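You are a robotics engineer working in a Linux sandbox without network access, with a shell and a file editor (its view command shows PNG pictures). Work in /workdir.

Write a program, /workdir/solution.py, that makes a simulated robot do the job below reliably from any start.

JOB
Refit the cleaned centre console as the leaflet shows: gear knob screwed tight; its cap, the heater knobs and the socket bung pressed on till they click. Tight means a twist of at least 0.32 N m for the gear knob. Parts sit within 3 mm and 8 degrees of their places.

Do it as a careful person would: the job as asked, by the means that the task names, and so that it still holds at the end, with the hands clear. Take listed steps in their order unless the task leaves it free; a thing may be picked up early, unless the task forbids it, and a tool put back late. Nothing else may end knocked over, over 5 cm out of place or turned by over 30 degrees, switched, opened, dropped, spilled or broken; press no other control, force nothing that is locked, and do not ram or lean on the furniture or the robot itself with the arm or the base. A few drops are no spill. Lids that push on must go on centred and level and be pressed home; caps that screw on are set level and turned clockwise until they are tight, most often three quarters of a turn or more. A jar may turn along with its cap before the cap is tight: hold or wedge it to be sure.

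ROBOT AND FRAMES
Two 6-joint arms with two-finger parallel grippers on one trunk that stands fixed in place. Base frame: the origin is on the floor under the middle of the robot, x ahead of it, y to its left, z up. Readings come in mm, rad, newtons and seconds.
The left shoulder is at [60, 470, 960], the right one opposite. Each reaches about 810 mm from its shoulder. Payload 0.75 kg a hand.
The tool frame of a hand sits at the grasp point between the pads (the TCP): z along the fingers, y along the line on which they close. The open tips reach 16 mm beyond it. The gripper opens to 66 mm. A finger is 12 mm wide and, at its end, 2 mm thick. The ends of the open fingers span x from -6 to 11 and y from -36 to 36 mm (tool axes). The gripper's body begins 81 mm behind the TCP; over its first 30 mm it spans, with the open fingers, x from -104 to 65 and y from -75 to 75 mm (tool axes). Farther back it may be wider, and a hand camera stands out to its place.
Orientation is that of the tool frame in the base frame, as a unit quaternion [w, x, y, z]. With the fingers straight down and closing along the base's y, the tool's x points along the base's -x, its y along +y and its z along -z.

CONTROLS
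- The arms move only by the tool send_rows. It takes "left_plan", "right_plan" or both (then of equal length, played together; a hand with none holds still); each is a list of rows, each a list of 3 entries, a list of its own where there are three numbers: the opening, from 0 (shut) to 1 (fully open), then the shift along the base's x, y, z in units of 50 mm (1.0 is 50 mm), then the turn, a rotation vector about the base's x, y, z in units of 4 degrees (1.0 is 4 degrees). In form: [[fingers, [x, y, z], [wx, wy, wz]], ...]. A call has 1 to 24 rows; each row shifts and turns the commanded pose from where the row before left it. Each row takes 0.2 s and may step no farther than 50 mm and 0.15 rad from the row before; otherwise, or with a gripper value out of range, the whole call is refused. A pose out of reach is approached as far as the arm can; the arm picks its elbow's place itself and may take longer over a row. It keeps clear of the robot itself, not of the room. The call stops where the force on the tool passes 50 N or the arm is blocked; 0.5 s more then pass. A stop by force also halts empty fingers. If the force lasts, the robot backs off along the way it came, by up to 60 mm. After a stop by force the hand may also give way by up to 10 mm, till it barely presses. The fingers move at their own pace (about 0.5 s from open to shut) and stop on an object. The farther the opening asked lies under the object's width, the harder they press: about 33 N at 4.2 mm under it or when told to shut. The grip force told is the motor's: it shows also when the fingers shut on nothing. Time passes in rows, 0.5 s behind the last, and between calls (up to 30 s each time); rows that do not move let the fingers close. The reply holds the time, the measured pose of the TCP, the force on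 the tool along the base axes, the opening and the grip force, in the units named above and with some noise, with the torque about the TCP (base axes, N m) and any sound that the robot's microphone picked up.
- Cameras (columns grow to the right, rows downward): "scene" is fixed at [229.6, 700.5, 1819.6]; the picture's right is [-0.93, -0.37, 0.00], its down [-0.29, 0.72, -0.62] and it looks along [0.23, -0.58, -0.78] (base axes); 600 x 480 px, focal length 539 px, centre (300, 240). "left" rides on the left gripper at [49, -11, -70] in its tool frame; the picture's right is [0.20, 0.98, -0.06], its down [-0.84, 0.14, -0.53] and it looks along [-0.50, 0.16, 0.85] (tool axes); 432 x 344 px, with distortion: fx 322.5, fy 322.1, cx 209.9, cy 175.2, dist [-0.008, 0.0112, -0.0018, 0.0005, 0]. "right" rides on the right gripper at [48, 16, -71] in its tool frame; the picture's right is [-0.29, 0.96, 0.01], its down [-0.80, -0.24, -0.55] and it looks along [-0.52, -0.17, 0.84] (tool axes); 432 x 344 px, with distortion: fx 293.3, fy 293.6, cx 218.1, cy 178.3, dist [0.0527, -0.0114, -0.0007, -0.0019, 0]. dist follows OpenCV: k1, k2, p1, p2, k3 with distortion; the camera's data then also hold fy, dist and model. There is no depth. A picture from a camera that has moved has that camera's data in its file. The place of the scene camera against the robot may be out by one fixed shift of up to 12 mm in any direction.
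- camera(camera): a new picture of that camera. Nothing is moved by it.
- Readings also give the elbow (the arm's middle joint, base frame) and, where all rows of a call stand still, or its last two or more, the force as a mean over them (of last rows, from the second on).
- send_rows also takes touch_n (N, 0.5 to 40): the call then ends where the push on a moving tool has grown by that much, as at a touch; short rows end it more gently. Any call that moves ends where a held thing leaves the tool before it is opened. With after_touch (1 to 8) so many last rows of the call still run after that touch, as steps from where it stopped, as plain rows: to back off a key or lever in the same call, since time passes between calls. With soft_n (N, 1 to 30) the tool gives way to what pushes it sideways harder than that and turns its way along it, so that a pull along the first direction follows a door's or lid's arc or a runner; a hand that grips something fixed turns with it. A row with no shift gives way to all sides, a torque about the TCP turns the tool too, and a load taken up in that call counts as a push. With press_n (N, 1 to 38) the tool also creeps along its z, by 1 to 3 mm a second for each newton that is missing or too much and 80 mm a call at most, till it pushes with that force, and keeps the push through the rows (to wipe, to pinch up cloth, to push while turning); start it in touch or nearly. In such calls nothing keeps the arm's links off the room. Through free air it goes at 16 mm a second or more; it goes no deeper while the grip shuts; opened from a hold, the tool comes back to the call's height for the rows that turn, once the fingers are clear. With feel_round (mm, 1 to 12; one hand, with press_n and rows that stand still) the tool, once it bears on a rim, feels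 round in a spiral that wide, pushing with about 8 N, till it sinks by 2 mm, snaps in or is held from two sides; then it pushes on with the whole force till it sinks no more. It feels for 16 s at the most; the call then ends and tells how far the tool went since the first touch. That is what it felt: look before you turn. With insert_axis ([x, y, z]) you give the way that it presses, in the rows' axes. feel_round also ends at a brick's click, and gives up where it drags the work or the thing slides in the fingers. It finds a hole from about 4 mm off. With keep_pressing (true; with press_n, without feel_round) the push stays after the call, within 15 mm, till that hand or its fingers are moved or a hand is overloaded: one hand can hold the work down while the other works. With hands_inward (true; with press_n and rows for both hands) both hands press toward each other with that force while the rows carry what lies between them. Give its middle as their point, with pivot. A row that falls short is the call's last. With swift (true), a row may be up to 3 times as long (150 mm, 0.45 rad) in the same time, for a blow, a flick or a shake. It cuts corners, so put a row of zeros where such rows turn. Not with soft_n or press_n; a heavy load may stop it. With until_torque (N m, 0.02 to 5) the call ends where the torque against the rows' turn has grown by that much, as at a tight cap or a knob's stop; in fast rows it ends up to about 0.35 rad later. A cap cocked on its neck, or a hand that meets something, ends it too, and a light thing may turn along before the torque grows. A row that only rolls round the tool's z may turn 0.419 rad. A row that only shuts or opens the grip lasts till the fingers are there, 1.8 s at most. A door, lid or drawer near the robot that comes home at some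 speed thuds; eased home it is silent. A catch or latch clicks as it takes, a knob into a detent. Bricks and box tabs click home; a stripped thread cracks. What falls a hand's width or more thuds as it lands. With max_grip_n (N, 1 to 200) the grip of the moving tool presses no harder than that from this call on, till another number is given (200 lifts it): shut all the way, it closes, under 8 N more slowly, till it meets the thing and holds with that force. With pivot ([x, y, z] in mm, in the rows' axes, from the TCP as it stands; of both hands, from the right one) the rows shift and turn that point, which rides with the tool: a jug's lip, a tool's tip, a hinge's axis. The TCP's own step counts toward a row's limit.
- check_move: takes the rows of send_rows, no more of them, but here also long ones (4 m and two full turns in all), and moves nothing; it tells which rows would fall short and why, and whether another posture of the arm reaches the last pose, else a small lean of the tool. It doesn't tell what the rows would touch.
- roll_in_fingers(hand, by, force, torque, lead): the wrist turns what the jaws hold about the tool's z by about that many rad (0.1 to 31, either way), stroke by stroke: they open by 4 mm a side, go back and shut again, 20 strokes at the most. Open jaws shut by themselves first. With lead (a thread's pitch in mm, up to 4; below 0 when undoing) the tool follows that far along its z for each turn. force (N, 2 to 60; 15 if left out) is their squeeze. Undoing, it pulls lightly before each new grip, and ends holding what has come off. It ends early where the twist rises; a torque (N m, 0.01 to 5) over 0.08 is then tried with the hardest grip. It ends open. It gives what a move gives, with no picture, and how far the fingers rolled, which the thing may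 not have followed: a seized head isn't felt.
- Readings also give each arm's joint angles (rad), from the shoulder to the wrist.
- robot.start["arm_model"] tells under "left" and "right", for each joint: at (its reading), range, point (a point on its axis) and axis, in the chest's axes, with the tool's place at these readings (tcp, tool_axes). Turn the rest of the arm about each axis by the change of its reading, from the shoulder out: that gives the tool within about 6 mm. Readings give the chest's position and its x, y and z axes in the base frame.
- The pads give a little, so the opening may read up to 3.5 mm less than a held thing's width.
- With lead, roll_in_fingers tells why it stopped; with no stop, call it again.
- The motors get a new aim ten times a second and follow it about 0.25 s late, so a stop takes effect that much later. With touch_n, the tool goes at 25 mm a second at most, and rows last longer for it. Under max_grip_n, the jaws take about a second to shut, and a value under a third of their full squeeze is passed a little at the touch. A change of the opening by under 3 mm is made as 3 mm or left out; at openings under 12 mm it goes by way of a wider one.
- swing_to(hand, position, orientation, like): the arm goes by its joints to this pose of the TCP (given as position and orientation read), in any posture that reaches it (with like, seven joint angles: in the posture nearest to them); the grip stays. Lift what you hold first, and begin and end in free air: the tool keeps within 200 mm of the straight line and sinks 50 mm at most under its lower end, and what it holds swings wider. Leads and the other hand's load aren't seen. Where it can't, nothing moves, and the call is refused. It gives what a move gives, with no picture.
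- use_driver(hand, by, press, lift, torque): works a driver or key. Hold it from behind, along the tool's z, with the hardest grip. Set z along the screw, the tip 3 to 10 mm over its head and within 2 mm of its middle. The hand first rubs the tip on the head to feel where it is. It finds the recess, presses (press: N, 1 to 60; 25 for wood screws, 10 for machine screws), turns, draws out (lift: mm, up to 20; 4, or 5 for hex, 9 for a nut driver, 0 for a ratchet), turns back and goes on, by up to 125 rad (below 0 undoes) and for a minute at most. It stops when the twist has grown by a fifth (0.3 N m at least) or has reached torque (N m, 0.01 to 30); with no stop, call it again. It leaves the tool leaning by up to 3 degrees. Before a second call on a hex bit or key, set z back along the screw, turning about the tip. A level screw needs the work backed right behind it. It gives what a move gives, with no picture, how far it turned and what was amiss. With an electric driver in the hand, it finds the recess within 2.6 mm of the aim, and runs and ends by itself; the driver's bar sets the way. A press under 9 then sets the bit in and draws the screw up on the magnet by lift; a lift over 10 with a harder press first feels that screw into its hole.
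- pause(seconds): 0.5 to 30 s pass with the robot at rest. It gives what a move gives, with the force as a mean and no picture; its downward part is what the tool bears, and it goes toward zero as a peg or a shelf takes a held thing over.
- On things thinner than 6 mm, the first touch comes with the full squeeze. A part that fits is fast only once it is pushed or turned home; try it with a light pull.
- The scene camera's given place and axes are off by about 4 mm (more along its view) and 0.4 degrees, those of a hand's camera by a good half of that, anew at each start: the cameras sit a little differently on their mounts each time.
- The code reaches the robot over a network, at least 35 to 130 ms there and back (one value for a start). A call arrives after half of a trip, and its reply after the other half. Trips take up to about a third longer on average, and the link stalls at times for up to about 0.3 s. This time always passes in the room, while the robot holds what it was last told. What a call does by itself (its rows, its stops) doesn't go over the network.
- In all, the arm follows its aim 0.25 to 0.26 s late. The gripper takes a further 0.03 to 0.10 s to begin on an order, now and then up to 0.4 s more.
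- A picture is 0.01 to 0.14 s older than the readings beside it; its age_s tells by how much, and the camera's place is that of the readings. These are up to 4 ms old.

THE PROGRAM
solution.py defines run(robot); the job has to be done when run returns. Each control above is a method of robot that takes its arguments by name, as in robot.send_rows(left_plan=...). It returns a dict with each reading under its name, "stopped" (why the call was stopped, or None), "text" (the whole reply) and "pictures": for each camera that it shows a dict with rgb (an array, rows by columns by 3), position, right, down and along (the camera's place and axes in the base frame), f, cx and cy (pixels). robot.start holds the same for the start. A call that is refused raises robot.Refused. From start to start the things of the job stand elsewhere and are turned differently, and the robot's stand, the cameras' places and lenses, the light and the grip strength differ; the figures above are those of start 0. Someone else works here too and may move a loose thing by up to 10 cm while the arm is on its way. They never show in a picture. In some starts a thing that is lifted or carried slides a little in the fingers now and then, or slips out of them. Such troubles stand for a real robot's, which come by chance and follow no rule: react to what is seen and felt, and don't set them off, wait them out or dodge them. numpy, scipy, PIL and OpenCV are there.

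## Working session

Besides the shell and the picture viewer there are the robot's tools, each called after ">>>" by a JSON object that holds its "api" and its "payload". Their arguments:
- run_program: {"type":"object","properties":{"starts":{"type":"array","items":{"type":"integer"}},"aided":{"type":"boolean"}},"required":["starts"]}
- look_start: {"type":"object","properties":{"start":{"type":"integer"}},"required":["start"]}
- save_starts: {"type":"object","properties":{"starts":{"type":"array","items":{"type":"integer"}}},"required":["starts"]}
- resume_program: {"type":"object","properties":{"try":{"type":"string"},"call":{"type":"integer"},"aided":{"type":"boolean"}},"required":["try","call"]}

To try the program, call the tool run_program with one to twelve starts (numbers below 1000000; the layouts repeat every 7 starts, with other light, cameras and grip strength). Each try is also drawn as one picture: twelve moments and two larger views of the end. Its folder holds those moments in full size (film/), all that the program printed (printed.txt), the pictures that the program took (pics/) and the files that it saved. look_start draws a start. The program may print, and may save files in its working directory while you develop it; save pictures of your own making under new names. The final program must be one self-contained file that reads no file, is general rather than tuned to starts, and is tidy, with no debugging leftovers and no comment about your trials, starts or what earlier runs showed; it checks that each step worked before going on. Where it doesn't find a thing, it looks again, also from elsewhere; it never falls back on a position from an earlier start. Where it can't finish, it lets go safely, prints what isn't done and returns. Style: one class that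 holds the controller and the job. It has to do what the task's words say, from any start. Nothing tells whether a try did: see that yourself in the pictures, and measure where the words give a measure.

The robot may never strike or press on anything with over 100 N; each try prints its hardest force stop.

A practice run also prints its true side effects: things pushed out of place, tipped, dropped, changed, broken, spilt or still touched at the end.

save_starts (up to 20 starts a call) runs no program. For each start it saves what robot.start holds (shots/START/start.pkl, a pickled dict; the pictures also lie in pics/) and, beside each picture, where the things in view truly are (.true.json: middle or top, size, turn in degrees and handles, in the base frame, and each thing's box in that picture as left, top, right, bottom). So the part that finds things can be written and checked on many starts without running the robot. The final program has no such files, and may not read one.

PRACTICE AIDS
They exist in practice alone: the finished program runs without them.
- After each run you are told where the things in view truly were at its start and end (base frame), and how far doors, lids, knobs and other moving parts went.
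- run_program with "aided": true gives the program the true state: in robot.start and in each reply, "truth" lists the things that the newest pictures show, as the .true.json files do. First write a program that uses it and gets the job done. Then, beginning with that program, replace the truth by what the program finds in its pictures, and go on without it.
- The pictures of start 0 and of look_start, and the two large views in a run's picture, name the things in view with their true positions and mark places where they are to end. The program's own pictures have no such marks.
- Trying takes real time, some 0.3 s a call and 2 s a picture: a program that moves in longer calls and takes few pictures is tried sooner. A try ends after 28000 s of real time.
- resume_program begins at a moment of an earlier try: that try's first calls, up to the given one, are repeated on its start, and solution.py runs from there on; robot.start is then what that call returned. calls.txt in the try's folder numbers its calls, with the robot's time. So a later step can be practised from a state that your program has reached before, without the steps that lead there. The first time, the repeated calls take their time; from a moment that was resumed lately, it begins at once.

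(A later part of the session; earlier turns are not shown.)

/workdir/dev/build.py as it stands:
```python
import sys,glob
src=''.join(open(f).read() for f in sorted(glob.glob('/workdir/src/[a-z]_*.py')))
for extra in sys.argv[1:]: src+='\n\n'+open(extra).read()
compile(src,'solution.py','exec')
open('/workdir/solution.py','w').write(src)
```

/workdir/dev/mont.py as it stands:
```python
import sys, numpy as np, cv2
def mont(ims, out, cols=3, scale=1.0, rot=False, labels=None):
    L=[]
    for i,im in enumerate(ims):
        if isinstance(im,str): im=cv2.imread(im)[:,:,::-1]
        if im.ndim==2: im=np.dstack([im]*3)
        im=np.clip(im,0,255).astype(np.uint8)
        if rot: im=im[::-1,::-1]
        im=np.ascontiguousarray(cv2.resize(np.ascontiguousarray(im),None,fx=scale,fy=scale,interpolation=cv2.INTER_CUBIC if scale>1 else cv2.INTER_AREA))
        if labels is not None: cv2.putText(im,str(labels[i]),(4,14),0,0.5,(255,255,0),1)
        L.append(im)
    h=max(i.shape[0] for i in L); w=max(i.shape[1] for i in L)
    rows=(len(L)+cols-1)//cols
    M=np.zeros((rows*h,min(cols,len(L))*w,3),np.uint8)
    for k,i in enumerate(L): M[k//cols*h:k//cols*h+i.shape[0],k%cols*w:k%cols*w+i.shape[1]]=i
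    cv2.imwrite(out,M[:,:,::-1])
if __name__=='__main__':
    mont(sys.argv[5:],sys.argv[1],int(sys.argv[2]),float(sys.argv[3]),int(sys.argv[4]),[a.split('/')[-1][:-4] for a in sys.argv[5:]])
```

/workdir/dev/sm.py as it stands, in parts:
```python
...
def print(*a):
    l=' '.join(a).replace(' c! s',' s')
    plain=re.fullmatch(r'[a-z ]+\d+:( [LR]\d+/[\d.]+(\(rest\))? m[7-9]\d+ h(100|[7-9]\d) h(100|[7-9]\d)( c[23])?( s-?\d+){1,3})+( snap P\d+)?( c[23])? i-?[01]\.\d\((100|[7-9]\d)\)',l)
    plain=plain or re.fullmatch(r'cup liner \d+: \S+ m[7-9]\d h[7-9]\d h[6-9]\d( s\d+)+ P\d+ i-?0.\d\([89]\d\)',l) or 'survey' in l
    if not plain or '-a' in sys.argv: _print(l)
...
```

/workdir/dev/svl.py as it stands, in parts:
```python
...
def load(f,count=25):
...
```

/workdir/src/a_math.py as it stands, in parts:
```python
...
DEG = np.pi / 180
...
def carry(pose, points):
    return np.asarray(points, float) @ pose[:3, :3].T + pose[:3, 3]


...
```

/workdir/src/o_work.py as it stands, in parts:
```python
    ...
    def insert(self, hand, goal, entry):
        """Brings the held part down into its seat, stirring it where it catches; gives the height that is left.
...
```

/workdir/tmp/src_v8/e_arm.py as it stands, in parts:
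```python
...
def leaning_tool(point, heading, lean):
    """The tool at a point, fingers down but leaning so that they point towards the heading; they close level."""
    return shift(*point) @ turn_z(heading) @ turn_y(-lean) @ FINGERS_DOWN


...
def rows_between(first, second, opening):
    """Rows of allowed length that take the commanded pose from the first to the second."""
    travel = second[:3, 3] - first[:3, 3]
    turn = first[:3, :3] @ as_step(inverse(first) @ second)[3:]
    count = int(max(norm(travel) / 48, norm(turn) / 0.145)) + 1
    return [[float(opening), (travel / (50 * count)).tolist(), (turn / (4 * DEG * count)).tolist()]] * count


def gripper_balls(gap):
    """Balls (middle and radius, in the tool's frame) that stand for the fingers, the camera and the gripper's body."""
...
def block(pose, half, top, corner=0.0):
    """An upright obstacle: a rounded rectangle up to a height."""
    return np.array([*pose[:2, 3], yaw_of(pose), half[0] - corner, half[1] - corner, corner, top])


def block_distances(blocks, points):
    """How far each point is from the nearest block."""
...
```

View /workdir/runs/044_start120/film.png

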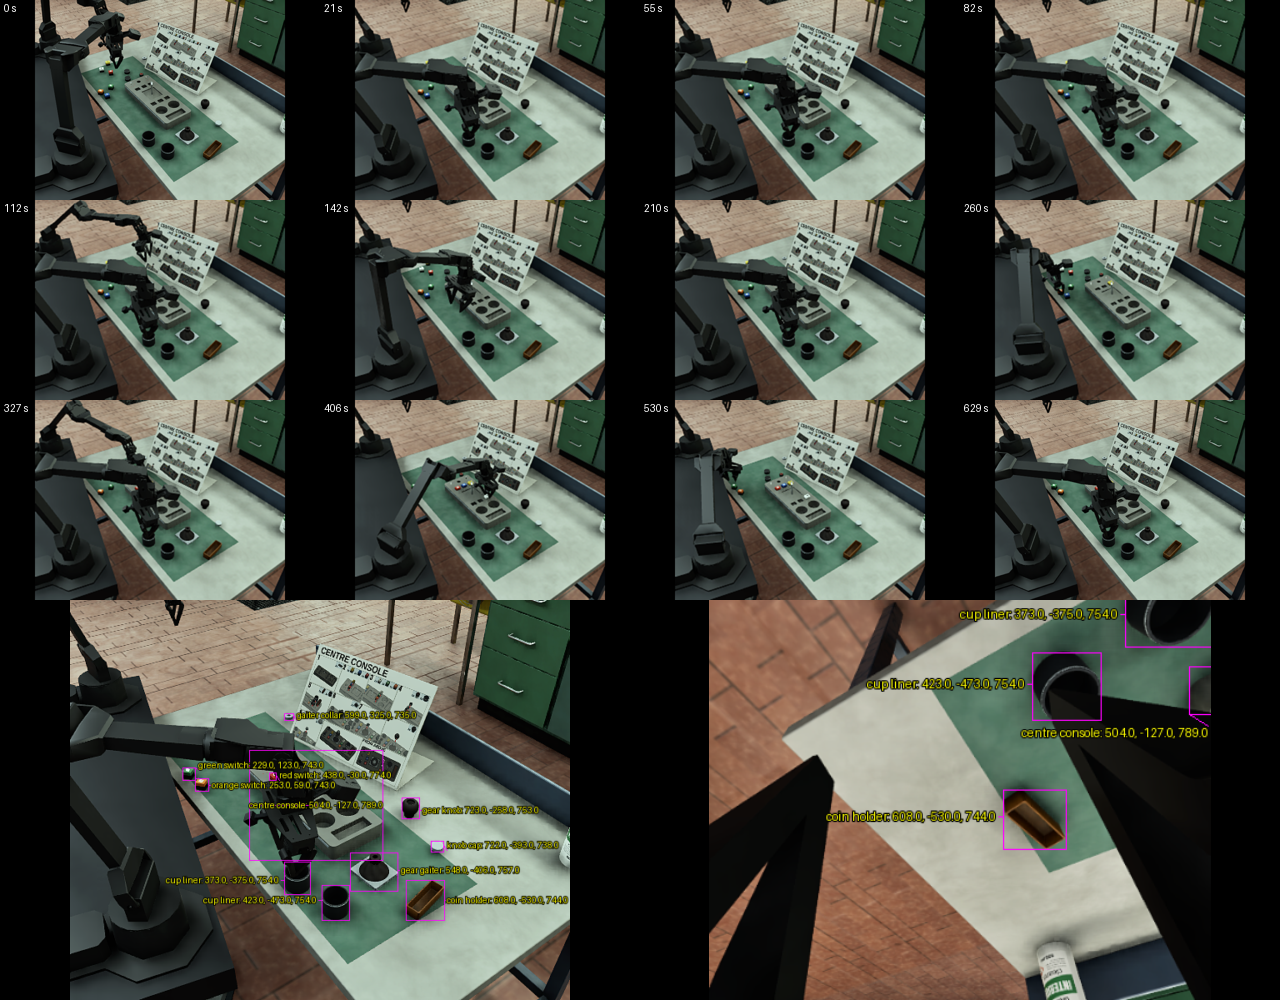

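```bash
cd /workdir; cat > tmp/mprobe.py <<'E'
def main(J, robot):
    out=[]
    for hand,y in (('right',100),('right',-250),('left',250)):
      for heading in (0,45,90,135,180,-135,-90,-45):
        for lean,z in ((0,745),(12,745),(0,800)):
            def ok(x):
                start=J.arms[hand].command
                mid=leaning_tool((400,y,900),heading*DEG,lean*DEG); low=leaning_tool((400,y,z),heading*DEG,lean*DEG); goal=leaning_tool((x,y,z),heading*DEG,lean*DEG)
                rows=[]
                for a,b in ((start,mid),(mid,goal)):
                    r=rows_between(a,b,0.6); rows.append([0.6,(np.array(r[0][1])*len(r)).tolist(),(np.array(r[0][2])*len(r)).tolist()])
                rep=robot.r.check_move(**{hand+'_plan':rows}); return rep['text'],goal
            lo,hi=120,340
            t,g=ok(hi)
            if len(out)<2: print(t); print(ok(150)[0])
            if 'short' in t and 'fall short' not in t and 'body' not in t: pass
            for _ in range(6):
                m=(lo+hi)/2; t,g=ok(m)
                if 'body' in t: lo=m
                else: hi=m
            t,g=ok(hi); b=gripper_balls(40); P=carry(g,b[:,:3])
            out.append((hand,y,heading,lean,z,hi,g,t))
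            print(hand,y,heading,lean,z,'x %.0f'%hi,'ballx %.0f'%(P[:,0]-b[:,3]).min(),t[:80].replace('\n','|'))
    pickle.dump(out,open('probe.pkl','wb'))
E
python dev/build.py dev/dbg.py tmp/mprobe.py; python - <<'E'
import pickle
s=pickle.load(open('/workdir/shots/1000/start.pkl','rb')); print([k for k in s]); print(s['arm_model'].keys(), s['arm_model']['left'])
E
```

```text
['stopped', 'text', 'clock', 'left_position', 'left_orientation', 'left_force', 'left_ft_torque', 'left_finger_gap', 'left_grip_force', 'left_joint angles', 'left_elbow', 'right_position', 'right_orientation', 'right_force', 'right_ft_torque', 'right_finger_gap', 'right_grip_force', 'right_joint angles', 'right_elbow', 'chest position', 'chest axes', 'pictures', 'arm_model']
dict_keys(['left', 'right']) {'at': [0.89919, 0.26407, 0.0, 1.37706, 0.00105, 1.52455, 0.89675], 'range': [[-3.05433, 3.05433], [-1.81514, 1.22173], [0.0, 0.0], [0.03491, 3.10669], [-3.05433, 3.05433], [-1.8326, 2.19911], [-3.05433, 3.05433]], 'point': [[60.0, 470.0, -48.1], [60.0, 470.0, 0.0], [60.0, 470.0, 0.0], [144.5, 363.7, 274.1], [268.6, 207.5, 260.0], [330.7, 129.5, 253.0], [329.1, 131.4, 148.3]], 'axis': [[0.0, 0.0, -1.0], [0.7828, 0.6223, 0.0], [0.0, 0.0, 0.0], [0.7828, 0.6223, 0.0], [-0.6208, 0.7809, 0.0702], [0.7827, 0.6224, -0.0011], [0.0158, -0.0182, 0.9997]], 'slides': [False, False, False, False, False, False, False], 'tcp': [327.6, 133.1, 53.3], 'tool_axes': [[-0.9999, 0.0015, 0.0151], [0.0017, 0.9998, 0.0181], [-0.015, 0.0181, -0.9997]]}
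```

>>> {"api": "run_program", "payload": {"starts": [120], "aided": true}}

```text
start 120: the program ran to its end; ended at 39 s after 578 calls; force stops 0; side effects: none; picture: runs/045_start120/film.png
truly, at the start (base frame, mm): centre console middle [504.0, -127.0, 789.0], turned -76.0 degrees; red switch middle [351.0, 226.0, 743.0], turned -100.0 degrees; blue switch middle [277.0, 12.0, 743.0], turned -88.0 degrees; yellow switch middle [360.0, 342.0, 743.0], turned -91.0 degrees; orange switch middle [253.0, 59.0, 743.0], turned -126.0 degrees; green switch middle [316.0, 84.0, 743.0], turned -124.0 degrees; white switch middle [307.0, 281.0, 743.0], turned -97.0 degrees; cup liner middle [373.0, -375.0, 754.0], turned -84.0 degrees; cup liner middle [423.0, -473.0, 754.0], turned -51.0 degrees; coin holder middle [608.0, -530.0, 744.0], turned -64.0 degrees; gear gaiter middle [548.0, -406.0, 757.0], turned -70.0 degrees; gaiter collar middle [599.0, 325.0, 735.0], turned -51.0 degrees; gear knob middle [723.0, -258.0, 753.0], turned -103.0 degrees; knob cap middle [722.0, -393.0, 738.0], turned -93.0 degrees; heater knob middle [429.0, 133.0, 740.0], turned -87.0 degrees; heater knob middle [446.0, 207.0, 740.0], turned -114.0 degrees
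truly, at the end (base frame, mm): centre console middle [504.0, -127.0, 789.0], turned -76.0 degrees; red switch middle [351.0, 226.0, 743.0], turned -100.0 degrees; blue switch middle [277.0, 12.0, 743.0], turned -88.0 degrees; yellow switch middle [360.0, 342.0, 743.0], turned -91.0 degrees; orange switch middle [253.0, 59.0, 743.0], turned -126.0 degrees; green switch middle [316.0, 84.0, 743.0], turned -124.0 degrees; white switch middle [307.0, 281.0, 743.0], turned -97.0 degrees; cup liner middle [373.0, -375.0, 754.0], turned -84.0 degrees; cup liner middle [423.0, -473.0, 754.0], turned -51.0 degrees; coin holder middle [608.0, -530.0, 744.0], turned -64.0 degrees; gear gaiter middle [548.0, -406.0, 757.0], turned -70.0 degrees; gaiter collar middle [599.0, 325.0, 735.0], turned -51.0 degrees; gear knob middle [723.0, -258.0, 753.0], turned -103.0 degrees; knob cap middle [722.0, -393.0, 738.0], turned -93.0 degrees; heater knob middle [429.0, 133.0, 740.0], turned -87.0 degrees; heater knob middle [446.0, 207.0, 740.0], turned -114.0 degrees
n reach
right -250 135 0 800 x 233 ballx 110 every row is in reach
right -250 180 0 745 x 216 ballx 111 every row is in reach
right -250 180 12 745 x 196 ballx 112 every row is in reach
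right -250 180 0 800 x 196 ballx 91 every row is in reach
right -250 -135 0 745 x 123 ballx 0 right hand would fall short: row 2 (row 2: joint 6 at its end (1 is at the shoul
right -250 -135 12 745 x 123 ballx 15 right hand would fall short: row 2 (row 2: joint 6 at its end (1 is at the shoul
right -250 -135 0 800 x 123 ballx 0 right hand would fall short: row 2 (row 2: joint 6 at its end (1 is at the shoul
right -250 -90 0 745 x 254 ballx 178 every row is in reach
right -250 -90 12 745 x 254 ballx 178 every row is in reach
right -250 -90 0 800 x 233 ballx 157 every row is in reach
right -250 -45 0 745 x 240 ballx 145 every row is in reach
right -250 -45 12 745 x 254 ballx 140 every row is in reach
right -250 -45 0 800 x 230 ballx 135 every row is in reach
left 250 0 0 745 x 244 ballx 178 every row is in reach
left 250 0 12 745 x 258 ballx 165 every row is in reach
left 250 0 0 800 x 196 ballx 130 every row is in reach
left 250 45 0 745 x 240 ballx 145 every row is in reach
left 250 45 12 745 x 254 ballx 140 every row is in reach
left 250 45 0 800 x 230 ballx 135 every row is in reach
left 250 90 0 745 x 254 ballx 178 every row is in reach
left 250 90 12 745 x 254 ballx 178 every row is in reach
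left 250 90 0 800 x 233 ballx 157 every row is in reach
left 250 135 0 745 x 123 ballx 0 left hand would fall short: row 2 (row 2: joint 6 at its end (1 is at the should
left 250 135 12 745 x 123 ballx 15 left hand would fall short: row 2 (row 2: joint 6 at its end (1 is at the should
left 250 135 0 800 x 123 ballx 0 left hand would fall short: row 2 (row 2: joint 6 at its end (1 is at the should
left 250 180 0 745 x 216 ballx 111 every row is in reach
left 250 180 12 745 x 192 ballx 108 every row is in reach
left 250 180 0 800 x 196 ballx 91 every row is in reach
left 250 -135 0 745 x 240 ballx 117 every row is in reach
left 250 -135 12 745 x 230 ballx 122 every row is in reach
left 250 -135 0 800 x 230 ballx 107 every row is in reach
left 250 -90 0 745 x 254 ballx 178 every row is in reach
left 250 -90 12 745 x 254 ballx 178 every row is in reach
left 250 -90 0 800 x 233 ballx 157 every row is in reach
left 250 -45 0 745 x 240 ballx 145 every row is in reach
left 250 -45 12 745 x 254 ballx 140 every row is in reach
left 250 -45 0 800 x 230 ballx 135 every row is in reach
real 68s
```

```bash
cd /workdir; head -40 runs/045_start120/printed.txt | cut -c1-220; cat src/n_survey.py src/l_look.py
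```

```text
right hand would fall short: row 1, 2 (row 1: the arm is stretched; short by 102.0 mm and 0.0 rad; no clear posture reaches the last pose from here; it does with the tool turned by [0.524, 0.0, 0.0] rad about the base ax
right hand would fall short: row 1, 2 (row 1: the arm is stretched; short by 102.0 mm and 0.0 rad; no clear posture reaches the last pose from here)
right 100 0 0 745 x 123 ballx 57 right hand would fall short: row 1, 2 (row 1: the arm is stretched; short by 102
right hand would fall short: row 1, 2 (row 1: the arm would meet the other arm; short by 87.0 mm and 0.07 rad; no clear posture reaches the last pose from here; it does with the tool turned by [0.506, 0.0, 0.105] rad abo
right hand would fall short: row 1, 2 (row 1: the arm would meet the other arm; short by 87.0 mm and 0.07 rad; no clear posture reaches the last pose from here)
right 100 0 12 745 x 123 ballx 31 right hand would fall short: row 1, 2 (row 1: the arm would meet the other arm; 
right 100 0 0 800 x 123 ballx 57 right hand would fall short: row 1, 2 (row 1: the arm is stretched; short by 102
right 100 45 0 745 x 123 ballx 28 right hand would fall short: row 1, 2 (row 1: the arm is stretched; short by 103
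right 100 45 12 745 x 123 ballx 9 right hand would fall short: row 1, 2 (row 1: the arm is stretched; short by 54.
right 100 45 0 800 x 123 ballx 28 right hand would fall short: row 1, 2 (row 1: the arm is stretched; short by 103
right 100 90 0 745 x 123 ballx 47 right hand would fall short: row 1, 2 (row 1: the arm is stretched; short by 104
right 100 90 12 745 x 123 ballx 47 right hand would fall short: row 1, 2 (row 1: the arm is stretched; short by 58.
right 100 90 0 800 x 123 ballx 47 right hand would fall short: row 1, 2 (row 1: the arm is stretched; short by 104
right 100 135 0 745 x 123 ballx 0 right hand would fall short: row 1, 2 (row 1: the arm is stretched; short by 103
right 100 135 12 745 x 123 ballx 15 right hand would fall short: row 1, 2 (row 1: the arm is stretched; short by 78.
right 100 135 0 800 x 123 ballx 0 right hand would fall short: row 1, 2 (row 1: the arm is stretched; short by 103
right 100 180 0 745 x 123 ballx 18 right hand would fall short: row 1, 2 (row 1: the arm is stretched; short by 104
right 100 180 12 745 x 123 ballx 40 right hand would fall short: row 1, 2 (row 1: the arm is stretched; short by 106
right 100 180 0 800 x 123 ballx 18 right hand would fall short: row 1, 2 (row 1: the arm is stretched; short by 104
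right 100 -135 0 745 x 123 ballx 0 right hand would fall short: row 1, 2 (row 1: the arm is stretched; short by 102
right 100 -135 12 745 x 123 ballx 15 right hand would fall short: row 1, 2 (row 1: the arm is stretched; short by 140
right 100 -135 0 800 x 123 ballx 0 right hand would fall short: row 1, 2 (row 1: the arm is stretched; short by 102
right 100 -90 0 745 x 123 ballx 47 right hand would fall short: row 1, 2 (row 1: the arm is stretched; short by 102
right 100 -90 12 745 x 123 ballx 47 right hand would fall short: row 1, 2 (row 1: the arm is stretched; short by 125
right 100 -90 0 800 x 123 ballx 47 right hand would fall short: row 1, 2 (row 1: the arm is stretched; short by 102
right 100 -45 0 745 x 123 ballx 28 right hand would fall short: row 1, 2 (row 1: the arm is stretched; short by 102
right 100 -45 12 745 x 123 ballx 9 right hand would fall short: row 1, 2 (row 1: the arm is stretched; short by 105
right 100 -45 0 800 x 123 ballx 28 right hand would fall short: row 1, 2 (row 1: the arm is stretched; short by 102
right -250 0 0 745 x 244 ballx 178 every row is in reach
right -250 0 12 745 x 258 ballx 165 every row is in reach
right -250 0 0 800 x 196 ballx 130 every row is in reach
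right -250 45 0 745 x 240 ballx 145 every row is in reach
right -250 45 12 745 x 254 ballx 140 every row is in reach
right -250 45 0 800 x 230 ballx 135 every row is in reach
right -250 90 0 745 x 254 ballx 178 every row is in reach
right -250 90 12 745 x 254 ballx 178 every row is in reach
right -250 90 0 800 x 233 ballx 157 every row is in reach
right -250 135 0 745 x 240 ballx 117 every row is in reach
right -250 135 12 745 x 230 ballx 122 every row is in reach
right -250 135 0 800 x 233 ballx 110 every row is in reach

    # ------------------------------------------------------------ finding things

    def viewpoint(self, hand, point, distance, turn=0, lean=-15):
        """A pose from which a hand's camera looks at a point, as steeply as the arm's reach allows."""
        balls, blocks, eye = gripper_balls(FULL_GAP), self.obstacles() + [self.bench(40)], self.mount(hand)[:3, 3]
        for extra, lean in itertools.product((0, 60, 150, 300), range(lean, 46, 3)):
            pose = leaning_tool((0, 0, 0), bearing(hand, point) + turn * DEG, lean * DEG)
            pose[:3, 3] = point - carry(pose, eye + unit([20, 0, 0] - eye) * (distance + extra))
            if self.reaches(hand, pose) and self.room(pose, balls, blocks) > 20:
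                return pose
        return None

    def look_at(self, hand, point, distance, **how):
        pose = self.viewpoint(hand, point, distance, **how)
        if pose is not None:
            self.travel(hand, pose)
        return self.look(hand)

    def overviews(self, first):
        """The given view and then, one by one, views of the bench's middle from both hands."""
        yield first
        for y, (hand, shoulder) in itertools.product((0.4, 0.1), SHOULDERS.items()):
            self.travel(hand, leaning_tool((340, y * shoulder[1], 1070), -np.sign(shoulder[1]) * 1.7 * y, 5 * DEG))
            yield self.look(hand)

    def find_console(self, first):
        """Sets the first estimate of the console's place and of the scale."""
        places = grid(BENCH_MIDDLE + CONSOLE_HEIGHT * UP, (180, 300), 7)
        for view in self.overviews(first):
            for yaw in (-90, 90):
                fits = []
                for size in (0.94, 1.0, 1.06):
                    outline, rests = scaled(console_outline, size), [turn_z((yaw + turn) * DEG) for turn in range(-44, 45, 4)]
                    fits += [(fit_edges(view, outline, inverse(view.pose) @ pose, spread(40, 40, 40, 1, 1, 3), (8, 5, 3, 2)), size)
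                             for pose in best_places([view], outline, rests, places, 3, 2)]
                fit, size = max(fits, key=lambda item: item[0].count * item[0].support)
                if fit.support > 0.62 and fit.seen > 0.4:
                    pose, gain = settled(view, view.pose @ fit.pose @ shift(z=-CONSOLE_HEIGHT * size), BENCH_MIDDLE[2])
                    self.first_estimate[30:] = *pose[:3, 3] + CONSOLE_HEIGHT * size * gain * UP, yaw_of(pose), size * gain
                    self.estimate = self.first_estimate.copy()
                    return
        raise RuntimeError("the console was not found")

    def calibrate(self, hand):
        """Looks at the console from several postures, which tells how the arm's readings are off."""
        end = min((-1, 1), key=lambda side: norm(self.on_console(100 * side)[:3, 3] - SHOULDERS[hand]))
        count = 0
        for x, distance, turn, lean, gap in ((130, 230, 0, 0, 66), (150, 150, 50, 0, 44), (150, 150, -50, 0, 66),
                                             (90, 230, 0, 25, 34), (110, 200, 25, 10, 66), (110, 200, -25, 10, 66)):
            self.arms[hand].gap = gap
            point = self.on_console(end * x)[:3, 3]
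            count += self.sight_console(self.look_at(hand, point, distance if count else 280, turn=turn, lean=lean))
            if count == 4:
                break
        self.arms[hand].gap = FULL_GAP
        if count < 3:
            raise RuntimeError(f"the {hand} hand's camera could not measure the console")

    def place_scene_camera(self, view):
        """Corrects the scene camera's pose so that it sees the console where the hands measured it."""
        fit = best_fit(view, scaled(console_outline, self.scale), [inverse(view.pose) @ self.on_console()],
                       spread(30, 30, 20, 0.5, 0.5, 0.7), 40)
        if fit.support > 0.6:
            view.pose = self.on_console() @ inverse(fit.pose)

    def find_leaflet(self, first):
        """The leaflet's pose and scale; from then on the hands keep clear of it."""
        places = grid(self.on_console(0, 0, -CONSOLE_HEIGHT)[:3, 3] + [250, 0, 0], (230, 330), 7)
        rests = [turn_z(yaw * DEG) @ LEAFLET_SLOPE for yaw in range(-134, -45, 4)]
        for view in self.overviews(first):
            fit = max((fit_edges(view, rigid(LEAFLET_EDGES), inverse(view.pose) @ pose, spread(30, 30, 30, 1.5, 3, 2), (8, 6, 4, 2))
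                       for pose in best_places([view], rigid(LEAFLET_EDGES), rests, places, 3, 4)), key=lambda f: f.count)
            if fit.support > 0.6 and fit.seen > 0.4:
                pose, size = settled(view, view.pose @ fit.pose, self.table)
                for up in range(0, int(LEAFLET_HEIGHT * size), 25):
                    foot = shift(*carry(pose, (0, up, 0))) @ turn_z(yaw_of(pose))
                    self.fixtures.append(block(foot @ shift(y=30), (LEAFLET_HALF * size + 3, 30), foot[2, 3] + 20))
                self.screens.append(carry(pose, LEAFLET_EDGES[:, :3] * size))
                return pose, size
        raise RuntimeError("the leaflet was not found")

    def nearer_hands(self, point):
        return sorted(self.arms, key=lambda hand: norm(point - SHOULDERS[hand]))

    def read_leaflet(self, leaflet, size):
        """The colours that the leaflet's view from above shows in the switch holes."""
        middle = shift(*PLAN_MIDDLE * size)
        point, doubt = (leaflet @ middle)[:3, 3], adjoint(middle) @ spread(15, 15, 15, 2, 2, 2) @ adjoint(middle).T
        faces = size * np.array([oblong(x, y, 0, 2.9, 3.5, 0, 1)[:, :3] for x, y in PLAN_SWITCHES])
        for hand, (distance, turn) in itertools.product(self.nearer_hands(point), ((170, 0), (220, -15), (280, 15))):
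            view = self.look_at(hand, point, distance, turn=turn, lean=21)
            poses = [inverse(view.pose) @ leaflet @ shift(z=depth) for depth in (0, -10, 10, -20, 20)]
            fit = best_fit(view, scaled(rigid(PLAN_EDGES), size), poses, doubt, 60, 4)
            pixels = project(view, carry(fit.pose, faces))
            if fit.support > 0.65 and usable(view, pixels).all():
                return np.median(sample(view.rgb, pixels), axis=1)
        raise RuntimeError("the leaflet could not be read")

    def bench_places(self, pitch):
        """Points of the bench round the console where nothing is known to stand."""
        places = carry(self.on_console(z=-CONSOLE_HEIGHT), grid((0, 40, 0), (560, 300), pitch))
        reach = np.min([norm((places - shoulder)[:, :2], axis=1) for shoulder in SHOULDERS.values()], axis=0)
        return places[(reach < 790) & (places[:, 0] > 220) & (block_distances(self.obstacles(), places + UP) > 8 + pitch / 2)]

    def scan(self, hand, point, distance=300, **how):
        """A look round a point, without the leaflet and, unless a part may lie on it, the console; notes bare bench."""
        view = self.look_at(hand, point, distance, **how)
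        view.range = 560
        rim = carry(self.on_console(), RIM_EDGES[:, :3] * self.scale)
        body = np.vstack([rim, rim - CONSOLE_HEIGHT * self.scale * UP])
        for screen in self.screens + [body] * (not any(part.lost and part.upset for part in self.parts)):
            blot(view, view.free, carry(inverse(view.pose), screen), 2)
        red, green, blue = np.moveaxis(view.soft / self.grey(hand), 2, 0)
        places, bare = self.bench_places(10), (green > 0.5) & (green > 0.88 * np.maximum(red, blue))
        self.ground = np.unique(np.vstack([self.ground, places[margins(view, places, [bare])[0] > 10]]), axis=0)
        return view

    def rate(self, views, kind, pose):
        """A thing of some kind near a pose: where exactly it stands, its colour and how well it fits the views."""
        outline, doubt = part_outline(kind, self.scale), doubt_of(kind, spread(4, 4, 1.5, 0.3, 0.3, 8) + toppled(pose) * ASKEW)
        starts = [pose @ turn_z(turn * DEG) for turn in ([0] if kind.round else (0, -5, 5))] + scatter(pose, doubt, 12 * toppled(pose))
        thing, fits = Record(kind=kind, pose=pose, colour=np.zeros(3), score=0), []
        for view in views:
            poses = [inverse(view.pose) @ start for start in starts]
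            if usable(view, project(view, poses[0][:3, 3])) and norm(poses[0][:3, 3]) < view.range:
                fits.append((view, best_fit(view, outline, poses, doubt, *((12, 2) if toppled(pose) else (6, 1)), reaches=(4, 2))))
        weights = np.array([fit.seen * (fit.seen > 0.5) * (300 / norm(fit.pose[:3, 3])) ** 2 for _, fit in fits])
        supports = weights * [fit.support for _, fit in fits]
        if supports.any():
            view, fit = fits[supports.argmax()]
            thing.pose = merged(view.pose @ fit.pose, fits) if toppled(pose) else upright(view.pose @ fit.pose)
            thing.score = supports.sum() / (weights.sum() + 0.08) - ODD * toppled(pose)
            thing.colour = np.average([self.colour(view, kind, fit.pose) for view, fit in fits], axis=0, weights=supports)
        return thing

    def candidates(self, views, kind, places, count, upset):
        """The likeliest things of one kind among some places; upset ones may lie any way up."""
        flat = [0] if kind.round else np.arange(-82.5, 90, 15)
        fallen = [(ON_HEAD, flat)] + [(kind.side, range(first, first + 40, 10)) for first in range(0, 360, 40)]
        for tilt, turns in [(ON_FOOT, flat)] + fallen * upset:
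            rests = [turn_z(yaw_of(self.on_console()) + turn * DEG) @ self.lying(kind, tilt) for turn in turns]
            for pose in best_places(views, part_outline(kind, self.scale), rests, places, *((3, 3) if tilt else (2, count))):
                yield from (self.rate(views, kind, pose @ turn) for turn in kind.lookalikes)

    def cocked(self, views, part):
        """The likeliest things among the ways in which a part may sit askew in its seat."""
        kind, seat = part.kind, self.on_console(*part.seat)
        places = np.vstack([carry(seat, grid(share * kind.entry * UP, (12, 12), 3)) for share in (0.3, 0.6, 0.9)])
        for tilt, first in itertools.product((30, 50, 70), range(-45, 315, 90)):
            rests = [turn_z(yaw_of(seat) + turn * DEG) @ self.lying(kind, tilt * DEG, spin * DEG)
                     for turn in range(first, first + 90, 15) for spin in range(0, 1 if kind.round else 180, 45)]
            yield self.rate(views, kind, *best_places(views, part_outline(kind, self.scale), rests, places, 3, 1))

    def share(self, parts, things):
        """Pairs of a part and a thing that may be it, each at a spot of its own, such that they match best in all."""
        things, spots = sorted(things, key=lambda thing: -thing.score), {}
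        for thing in things:
            spots.setdefault(next(n for n, other in enumerate(things) if self.overlap(thing, other)), []).append(thing)
< truncated lines 200-201 >
...for part in parts]
        gains = np.array([[max(thing.score - POSSIBLE, 0) for thing in row] for row in choices])
        return [(parts[row], choices[row][column]) for row, column in zip(*linear_sum_assignment(-gains)) if gains[row, column]]

    def identify(self, views):
        """Finds lost parts in some views, with a closer look at those in doubt."""
        bench, lost, things = self.bench_places(3.5), [part for part in self.parts if part.lost], []
        deck = np.vstack([carry(self.on_console(z=z), grid((0, 0, 0), CONSOLE_HALF * self.scale, 4)) for z in (0, 12)])
        deck, depth = deck[block_distances(self.obstacles(), deck + 6 * UP) > 5], depth_inside(self.ground, bench)
        for kind in KINDS:
            upset = [part.upset for part in lost if part.kind is kind]
            places = np.vstack([bench[depth > -80], deck]) if any(upset) else bench[depth > -5]
            places = places[busy(views, places + kind.height * UP, kind.half.max() + 6)] if upset else []
            if len(places):
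                things += self.candidates(views, kind, places, 2 * len(upset) + 5, any(upset))
        for part in lost:
            if part.upset and norm((part.pose - self.on_console(*part.seat))[:2, 3]) < 25:
                things += self.cocked(views, part)
        checked = []
        while doubtful := [thing for _, thing in self.share(lost, things) if thing.score < SURE and id(thing) not in checked]:
            point = doubtful[0].pose[:3, 3]
            views = views + [self.scan(self.nearer_hands(point)[0], point, 200)]
            for thing in [thing for thing in things if self.overlap(thing, doubtful[0])]:
                vars(thing).update(vars(self.rate(views, thing.kind, thing.pose)))
                checked.append(id(thing))
        for part, thing in self.share(lost, [thing for thing in things if thing.score > LIKELY]):
            part.pose, part.lost = nearer_twin(thing.pose, part.pose), False
            part.colour = thing.colour if part.colour is None else part.colour

    def search_bench(self):
        """Looks over the whole bench round the console, then again from other sides, till no part is missing."""
        for turn in (0, 30, -30):
            views = []
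            for hand in self.arms:
                unseen = np.array([place for place in self.bench_places(35) if self.nearer_hands(place)[0] == hand])
                while len(unseen):
                    distances = norm(unseen[:, None] - unseen, axis=2)
                    best = np.maximum(120 - distances, 0).sum(1).argmax()
                    views.append(self.scan(hand, unseen[best], turn=turn))
                    unseen = unseen[(margins(views[-1], unseen + 15 * UP, [True])[0] < 15) & (distances[best] > 60)]
            self.identify(views)
            if not any(part.lost for part in self.parts):
                return

    def search(self, part):
        """Looks for a part that is not where it was: near by at first, then everywhere."""
        point, views = np.array([*part.pose[:2, 3], self.table]), []
        hand = self.nearer_hands(point)[0]
        for offsets in ([(0, 0)], [(0, 70), (70, 0), (0, -70), (-70, 0)]):
            views += [self.scan(hand, point + (x, y, 0)) for x, y in offsets]
            self.identify(views)
            if not part.lost:
                return
        part.upset = True
        self.search_bench()
        if part.lost:
            raise RuntimeError(f"the {part.name} was not found")

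    def survey(self):
        """Calibrates the arms, finds all parts and reads where the switches go."""
        for hand in self.arms:
            self.park(hand)
        overview = make_view(self.robot.camera(camera="scene")["pictures"]["scene"])
        self.find_console(overview)
        for hand in self.arms:
            self.calibrate(hand)
        self.place_scene_camera(overview)
        wanted = self.read_leaflet(*self.find_leaflet(overview))
        self.parts = [Record(step=step, name=kind.name, kind=kind, seat=seat, pose=self.on_console(), colour=None, lost=True,
                             upset=False, fitted=False) for step, parts in enumerate(STEPS) for kind, *seat in parts]
        self.search_bench()
        switches = self.parts[:len(wanted)]
        if any(switch.lost for switch in switches):
            raise RuntimeError("not all switches were found")
        for name, hole, index in zip(COLOUR_NAMES, colour_order(wanted), colour_order([switch.colour for switch in switches])):
            self.parts[hole] = switches[index]
            switches[index].name, switches[index].seat[:2] = name + " switch", SWITCH_HOLES[hole]
    # ------------------------------------------------------------ looking

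    def look(self, hand):
        """A picture from a hand's camera, placed in the room, with the fingers masked."""
        view = make_view(self.robot.camera(camera=hand)["pictures"][hand])
        view.hand, view.angles, view.gap = hand, arm_angles(hand, view.stated @ inverse(self.arms[hand].mount)), self.gap(hand)
        view.pose = self.tool(hand, view.angles) @ self.mount(hand)
        if self.arms[hand].part:
            self.arms[hand].part.pose = self.tool(hand) @ self.arms[hand].hold
        elif sum(s.hand == hand and s.angles is None for s in self.sightings) < 6:
            self.sight_fingers(view)
        for hull in finger_hulls(view.gap):
            blot(view, view.free, carry(inverse(self.mount(hand)), hull), 4)
        return view

    def hidden(self, view, parts):
        """The view's mask less these parts."""
        free = view.free.copy()
        for part in parts:
            if not part.lost:
                blot(view, free, carry(inverse(view.pose), self.skin(part)), 4)
        return free

    def learn(self, view, sighting):
        """Takes a sighting into the estimate; while there are few, all are gone through anew."""
        self.sightings.append(sighting)
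        if sum(s.hand == view.hand for s in self.sightings) > 12:
            self.estimate, self.doubt = updated(self.estimate, self.doubt, sighting, self.estimate)
        else:
            for _ in range(2):
                about, self.estimate, self.doubt = self.estimate, self.first_estimate, np.diag(FIRST_DOUBT ** 2)
                for earlier in self.sightings:
                    self.estimate, self.doubt = updated(self.estimate, self.doubt, earlier, about)
        view.pose = self.tool(view.hand, view.angles) @ self.mount(view.hand)
        for part in self.parts:
            if part.fitted:
                part.pose = self.on_console(*part.seat)

    def sight_fingers(self, view):
        """Measures where the camera sits from the outline of the fingers."""
        outline, expected = rigid(finger_outline(view.gap)), inverse(self.mount(view.hand))
        poses = [shift(*depth * unit(expected[:3, 3])) @ expected for depth in range(-12, 13, 4)]
        fit = max((best_fit(view, outline, [pose], spread(3, 3, 3, 0.3, 0.3, 0.3), 36) for pose in poses), key=lambda fit: fit.support)
        if fit.support > 0.6:
            noise = np.linalg.inv(fit.info + np.linalg.inv(spread(9, 9, 9, 1, 1, 1))) + spread(0.15, 0.15, 0.3, 0.1, 0.1, 0.1)
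            self.learn(view, Record(hand=view.hand, angles=None, mount=self.arms[view.hand].mount, pose=fit.pose,
                                    noise=noise, slide=0))

    def console_edges(self, view):
        """The edges of the console and of the parts fitted so far that should show in a view."""
        expected = inverse(view.pose) @ self.on_console()
        eye = inverse(expected)[:3, 3]
        edges = scaled(console_outline, self.scale)(eye)
        pixels = project(view, carry(expected, edges[:, :3]))
        rows = [edges[usable(view, pixels, self.hidden(view, self.parts)) | ~usable(view, pixels)]]
        for part in self.parts:
            if part.fitted:
                foot = np.array(part.seat) * self.scale
                rows.append(part_outline(part.kind, self.scale, True)(eye - foot) * ([1] * 7 + [0.3]) + np.pad(foot, (0, 5)))
        return np.vstack(rows)

    def sight_console(self, view):
        """Measures the console in a hand's picture, which calibrates that arm; tells whether it was seen."""
        expected = inverse(view.pose) @ self.on_console()
        sighting = Record(hand=view.hand, angles=view.angles, mount=self.arms[view.hand].mount, pose=expected,
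                          scale=self.scale, slide=self.slide + 0.05)
        from_tool = adjoint(inverse(self.mount(view.hand) @ expected))
        flex = from_tool @ spread(0.3, 0.3, 0.3, 0.12, 0.12, 0.12) @ from_tool.T
        jacobian = linearised(sighting, self.estimate)[1]
        doubt = jacobian @ (self.doubt + SLIDING * self.slide ** 2) @ jacobian.T + flex
        outline, free = rigid(self.console_edges(view)), self.hidden(view, [part for part in self.parts if not part.fitted])
        loose = 9 * doubt + spread(3, 3, 3, 1, 1, 1)
        slides = [expected @ shift(x, y) for x, y in itertools.product((0, -3, 3), repeat=2)]
        fit = max((fit_edges(view, outline, pose, loose, expected=expected, free=free) for pose in slides), key=lambda f: f.count)
        pushed = spread(9, 9, 0, 0, 0, 3)
        for share in (1.5, 0.6, 0.2):
            if fit.support < 0.7:
                poses = [expected] + scatter(expected if share > 1 else fit.pose, share * (doubt + pushed), 100)
                fit = max(fit, best_fit(view, outline, poses, loose + pushed, 70, 8, free), key=lambda f: f.count)
        if fit.support < 0.55 or fit.count * fit.support < 30:
            return False
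        sighting.pose, sighting.noise = fit.pose, np.linalg.inv(fit.info + np.linalg.inv(100 * loose)) + flex
        miss = as_step(inverse(expected) @ fit.pose)
        if miss @ np.linalg.solve(doubt + sighting.noise, miss) > 25:
            sighting.slide += 5.0
        self.slide = 0.0
        self.learn(view, sighting)
        top = project(view, carry(fit.pose, RIM_EDGES[:, :3] * [0.98, 0.93, 0] * self.scale))
        self.arms[view.hand].greys += sample(view.soft, top[usable(view, top, free)][::4]).tolist()
        return True

    def glance(self, hand, point, distance, turn):
        """A look from elsewhere, after which the hand comes back."""
        start = self.tool(hand)
        view = self.look_at(hand, point, distance, turn=turn)
        self.travel(hand, self.raised(hand, start, start[2, 3] + 13))
        self.glide(hand, start)
        return view

    def watch_console(self, view):
        """Measures the console in a picture or, failing that, from farther off."""
        if self.sight_console(view):
            return
        for x, distance, turn in ((0, 220, 0), (0, 280, 0), (100, 280, 25), (-100, 280, -25)):
            if self.sight_console(self.glance(view.hand, self.on_console(x)[:3, 3], distance, turn)):
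                view.pose = self.tool(view.hand, view.angles) @ self.mount(view.hand)
                return
            self.slide += 10
        raise RuntimeError("the console could no longer be seen")

    def grey(self, hand):
        """The console's colour as a hand's camera shows it."""
        return np.median(self.arms[hand].greys, axis=0)

    def colour(self, view, kind, pose):
        """The colour of a part's top (pose: in the camera's frame), with the console's grey as one."""
        pixels = project(view, carry(pose, kind.face * self.scale))
        shown = usable(view, pixels)
        return np.median(sample(view.rgb, pixels[shown | ~shown.any()]), axis=0) / self.grey(view.hand)

    def looks_like(self, part, colour):
        """Whether a colour suits a part."""
        if part.kind is not SWITCH:
            return {DARK: colour.mean() < 0.95, LIGHT: colour.mean() > 0.8}.get(part.kind.shade, True)
        if part.colour is None:
            return colour.max() > 0.7
        known = np.array([other.colour for other in self.parts if other.kind is SWITCH and other.colour is not None])
        return colour.max() > 0.7 and abs(tint(colour) - tint(part.colour)) < abs(tint(colour) - tint(known)).min() + 0.2

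    def overlap(self, thing, other):
        first, second = (carry(one.pose, one.kind.height * self.scale / 2 * UP) for one in (thing, other))
        return norm((first - second)[:2]) < 0.8 * self.scale * (thing.kind.half.min() + other.kind.half.min())

    def may_be(self, part, thing):
        """Whether a thing that was seen suits a part and is not another one whose place is known."""
        others = [other for other in self.parts
                  if other is not part and not other.lost and (other.kind is part.kind or not other.fitted)]
        return (thing.kind is part.kind and (toppled(thing.pose) or self.looks_like(part, thing.colour))
                and not any(self.overlap(thing, other) for other in others))

    def measure(self, view, part, doubt, radius):
        """Fits a part near where it is thought to be; tells whether it is there."""
        kind, things = part.kind, []
        for turn in kind.lookalikes + [self.lying(kind, ON_HEAD)] * part.upset:
            poses = [inverse(view.pose) @ part.pose @ turn]
            fit = best_fit(view, part_outline(kind, self.scale), poses, doubt_of(kind, doubt), radius, 3)
            pose = view.pose @ fit.pose
            thing = Record(kind=kind, pose=pose, colour=self.colour(view, kind, fit.pose), score=fit.support - ODD * toppled(pose))
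            if fit.support > 0.5 and fit.seen > 0.35 and self.may_be(part, thing):
                things.append(thing)
        best = max(things, key=lambda thing: thing.score, default=part).pose
        part.pose = nearer_twin(best, part.pose + 0.3 * self.on_console())
        return bool(things)

    def holds(self, hand):
        return abs(self.gap(hand) - self.arms[hand].grip.held) < 8

    def check_hold(self, hand):
        """Measures how the part sits in the fingers; gives the picture, or nothing if the part is gone."""
        arm, view = self.arms[hand], self.look(hand)
        kind, expected = arm.part.kind, inverse(self.mount(hand)) @ arm.hold
        pads = inverse(arm.hold) @ inverse(arm.grip.pose) @ arm.grip.contact
        outline, turn = part_outline(kind, self.scale), adjoint(pads)
        fit = fit_edges(view, outline, expected, doubt_of(kind, turn @ spread(0.5, 0.4, 0.6, 0.5, 0.8, 0.6) @ turn.T))
        for pivot, twist, drop in SLIDES:
            pose = shift(*-drop * view.pose[2, :3]) @ expected @ pads @ turn_y(pivot * DEG) @ turn_z(twist * DEG) @ inverse(pads)
            slid = best_fit(view, outline, [pose], doubt_of(kind, turn @ spread(3, 0.6, 5, 1, 8, 2) @ turn.T), 30)
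            fit = slid if slid.support > fit.support + 0.1 and slid.count > fit.count else fit
            if fit.support > 0.65:
                break
        if fit.support < 0.35 or not self.holds(hand):
            return None
        arm.hold = self.mount(hand) @ fit.pose
        arm.part.pose = self.tool(hand) @ arm.hold
        return view
```

```bash
cd /workdir; cat > tmp/mprobe.py <<'E'
def main(J, robot):
    out=[]; rng=np.random.default_rng(1)
    hand='right'
    for n in range(70):
            y=rng.uniform(-300,-100); heading=rng.uniform(-20,200); lean=rng.choice([0,10,20,30,45]); 
            mode=n%4
            z=rng.uniform(730,800); x0=rng.uniform(120,180)
            def ok(v):
                start=J.arms[hand].command
                p=(v,y,z) if mode else (x0,y,v+640)
                mid=leaning_tool((380,y,900),heading*DEG,lean*DEG); goal=leaning_tool(p,heading*DEG,lean*DEG)
                rows=[]
                for a,b in ((start,mid),(mid,goal)):
                    r=rows_between(a,b,0.6); rows.append([0.6,(np.array(r[0][1])*len(r)).tolist(),(np.array(r[0][2])*len(r)).tolist()])
                rep=robot.r.check_move(**{hand+'_plan':rows}); return rep['text'],goal
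            lo,hi=120,340
            t,g=ok(hi)
            if 'every' not in t: continue
            for _ in range(7):
                m=(lo+hi)/2; t,g=ok(m)
                if 'every' not in t: lo=m; why=t
                else: hi=m
            t,g=ok(hi)
            out.append((mode,y,heading,lean,z,hi,g,why))
    pickle.dump(out,open('probe.pkl','wb'))
E
python dev/build.py dev/dbg.py tmp/mprobe.py
```

```text
(no output)
```

>>> {"api": "run_program", "payload": {"starts": [120], "aided": true}}

```text
start 120: the program ran to its end; ended at 39 s after 566 calls; force stops 0; side effects: none; picture: runs/046_start120/film.png
truly, at the start (base frame, mm): centre console middle [504.0, -127.0, 789.0], turned -76.0 degrees; red switch middle [351.0, 226.0, 743.0], turned -100.0 degrees; blue switch middle [277.0, 12.0, 743.0], turned -88.0 degrees; yellow switch middle [360.0, 342.0, 743.0], turned -91.0 degrees; orange switch middle [253.0, 59.0, 743.0], turned -126.0 degrees; green switch middle [316.0, 84.0, 743.0], turned -124.0 degrees; white switch middle [307.0, 281.0, 743.0], turned -97.0 degrees; cup liner middle [373.0, -375.0, 754.0], turned -84.0 degrees; cup liner middle [423.0, -473.0, 754.0], turned -51.0 degrees; coin holder middle [608.0, -530.0, 744.0], turned -64.0 degrees; gear gaiter middle [548.0, -406.0, 757.0], turned -70.0 degrees; gaiter collar middle [599.0, 325.0, 735.0], turned -51.0 degrees; gear knob middle [723.0, -258.0, 753.0], turned -103.0 degrees; knob cap middle [722.0, -393.0, 738.0], turned -93.0 degrees; heater knob middle [429.0, 133.0, 740.0], turned -87.0 degrees; heater knob middle [446.0, 207.0, 740.0], turned -114.0 degrees
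truly, at the end (base frame, mm): centre console middle [504.0, -127.0, 789.0], turned -76.0 degrees; red switch middle [351.0, 226.0, 743.0], turned -100.0 degrees; blue switch middle [277.0, 12.0, 743.0], turned -88.0 degrees; yellow switch middle [360.0, 342.0, 743.0], turned -91.0 degrees; orange switch middle [253.0, 59.0, 743.0], turned -126.0 degrees; green switch middle [316.0, 84.0, 743.0], turned -124.0 degrees; white switch middle [307.0, 281.0, 743.0], turned -97.0 degrees; cup liner middle [373.0, -375.0, 754.0], turned -84.0 degrees; cup liner middle [423.0, -473.0, 754.0], turned -51.0 degrees; coin holder middle [608.0, -530.0, 744.0], turned -64.0 degrees; gear gaiter middle [548.0, -406.0, 757.0], turned -70.0 degrees; gaiter collar middle [599.0, 325.0, 735.0], turned -51.0 degrees; gear knob middle [723.0, -258.0, 753.0], turned -103.0 degrees; knob cap middle [722.0, -393.0, 738.0], turned -93.0 degrees; heater knob middle [429.0, 133.0, 740.0], turned -87.0 degrees; heater knob middle [446.0, 207.0, 740.0], turned -114.0 degrees
real 60s
```

```bash
cd /workdir; cat > tmp/fitp.py <<'E'
import sys; sys.path.insert(0,'dev')
from rep import *
from scipy.optimize import least_squares
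np.set_printoptions(precision=1,suppress=True,linewidth=200)
O=[o for o in pickle.load(open('runs/046_start120/probe.pkl','rb')) if 'body' in o[7] and o[5]>123]
print(len(O))
for gap in (40,66):
    b=gripper_balls(gap)
    def res(p): 
        B=[block(np.eye(4),(p[0],700),p[1])]
        return np.array([(block_distances(B,carry(o[6],b[:,:3]))-b[:,3]).min()-p[2] for o in O])
    for m0 in (0,10,20):
        r=least_squares(lambda p:res([*p,m0]),[180,815]); print(gap,m0,r.x,np.std(r.fun),r.fun.min(),r.fun.max())
    print(r.fun)
print([ (round(o[2]),o[3],round(o[5]+640)) for o in O if o[0]==0])
E
python tmp/fitp.py
```

```text
61
40 0 [173.  835.8] 10.675871362698466 -39.9534259476996 13.807155168029254
40 10 [164.3 825.8] 11.125997709043443 -41.283668368319326 15.75115067034018
40 20 [155.7 817.2] 11.370273469035821 -42.64194234323355 16.421359351258047
[ -2.    5.8  -6.    1.4  -1.8   5.1   2.1   9.7   3.1   6.6   4.5 -42.6  -5.1  -0.4   6.3   9.9  -7.2   3.   -2.1  15.3 -12.7   3.1  -9.   10.7 -15.8   3.   14.5   2.1  -8.7   1.6   1.2   2.   10.3
  16.4  -0.5   6.1  -8.5   1.4   3.7  -0.3   6.4   1.9 -18.4 -29.2   5.7   3.1 -19.  -29.   10.8   1.4  -6.7  -8.6   1.3  -5.5  11.7   2.1  15.7 -22.9  15.4   0.3   5.1]
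66 0 [169.4 834.6] 9.281782560546473 -36.3919727846702 11.763048506649795
66 10 [160.6 824.4] 9.37081669311765 -37.55211447058946 10.643008969853454
66 20 [151.7 815.6] 9.456949032134435 -38.72319598357436 11.761870142900477
[ -1.4   2.4  -2.1   2.9   2.5   2.7   3.6   5.3   7.    5.6   7.5 -38.7  -4.8   1.1   6.4   7.1  -3.6   4.5   1.8   9.5 -10.1   4.6  -6.9   5.2 -11.9   4.5   8.2   3.6  -4.7   2.2   2.7   4.1   4.7
   8.9   1.    5.   -4.3   2.9   5.6   3.    4.1   3.5 -14.3 -27.3  -0.4   4.2 -15.  -27.4   4.8   2.9  -2.7  -7.1   2.8  -1.6  11.8   3.6  10.2 -18.7  11.1   1.9   2.1]
[(38, np.int64(0), 855), (96, np.int64(45), 856), (-2, np.int64(10), 856), (73, np.int64(20), 855), (19, np.int64(20), 858), (34, np.int64(0), 856), (25, np.int64(20), 858), (153, np.int64(45), 856), (133, np.int64(30), 856), (77, np.int64(30), 855), (29, np.int64(0), 855), (21, np.int64(10), 856), (155, np.int64(10), 855), (131, np.int64(0), 855), (65, np.int64(20), 856), (132, np.int64(45), 856), (81, np.int64(45), 855)]
```

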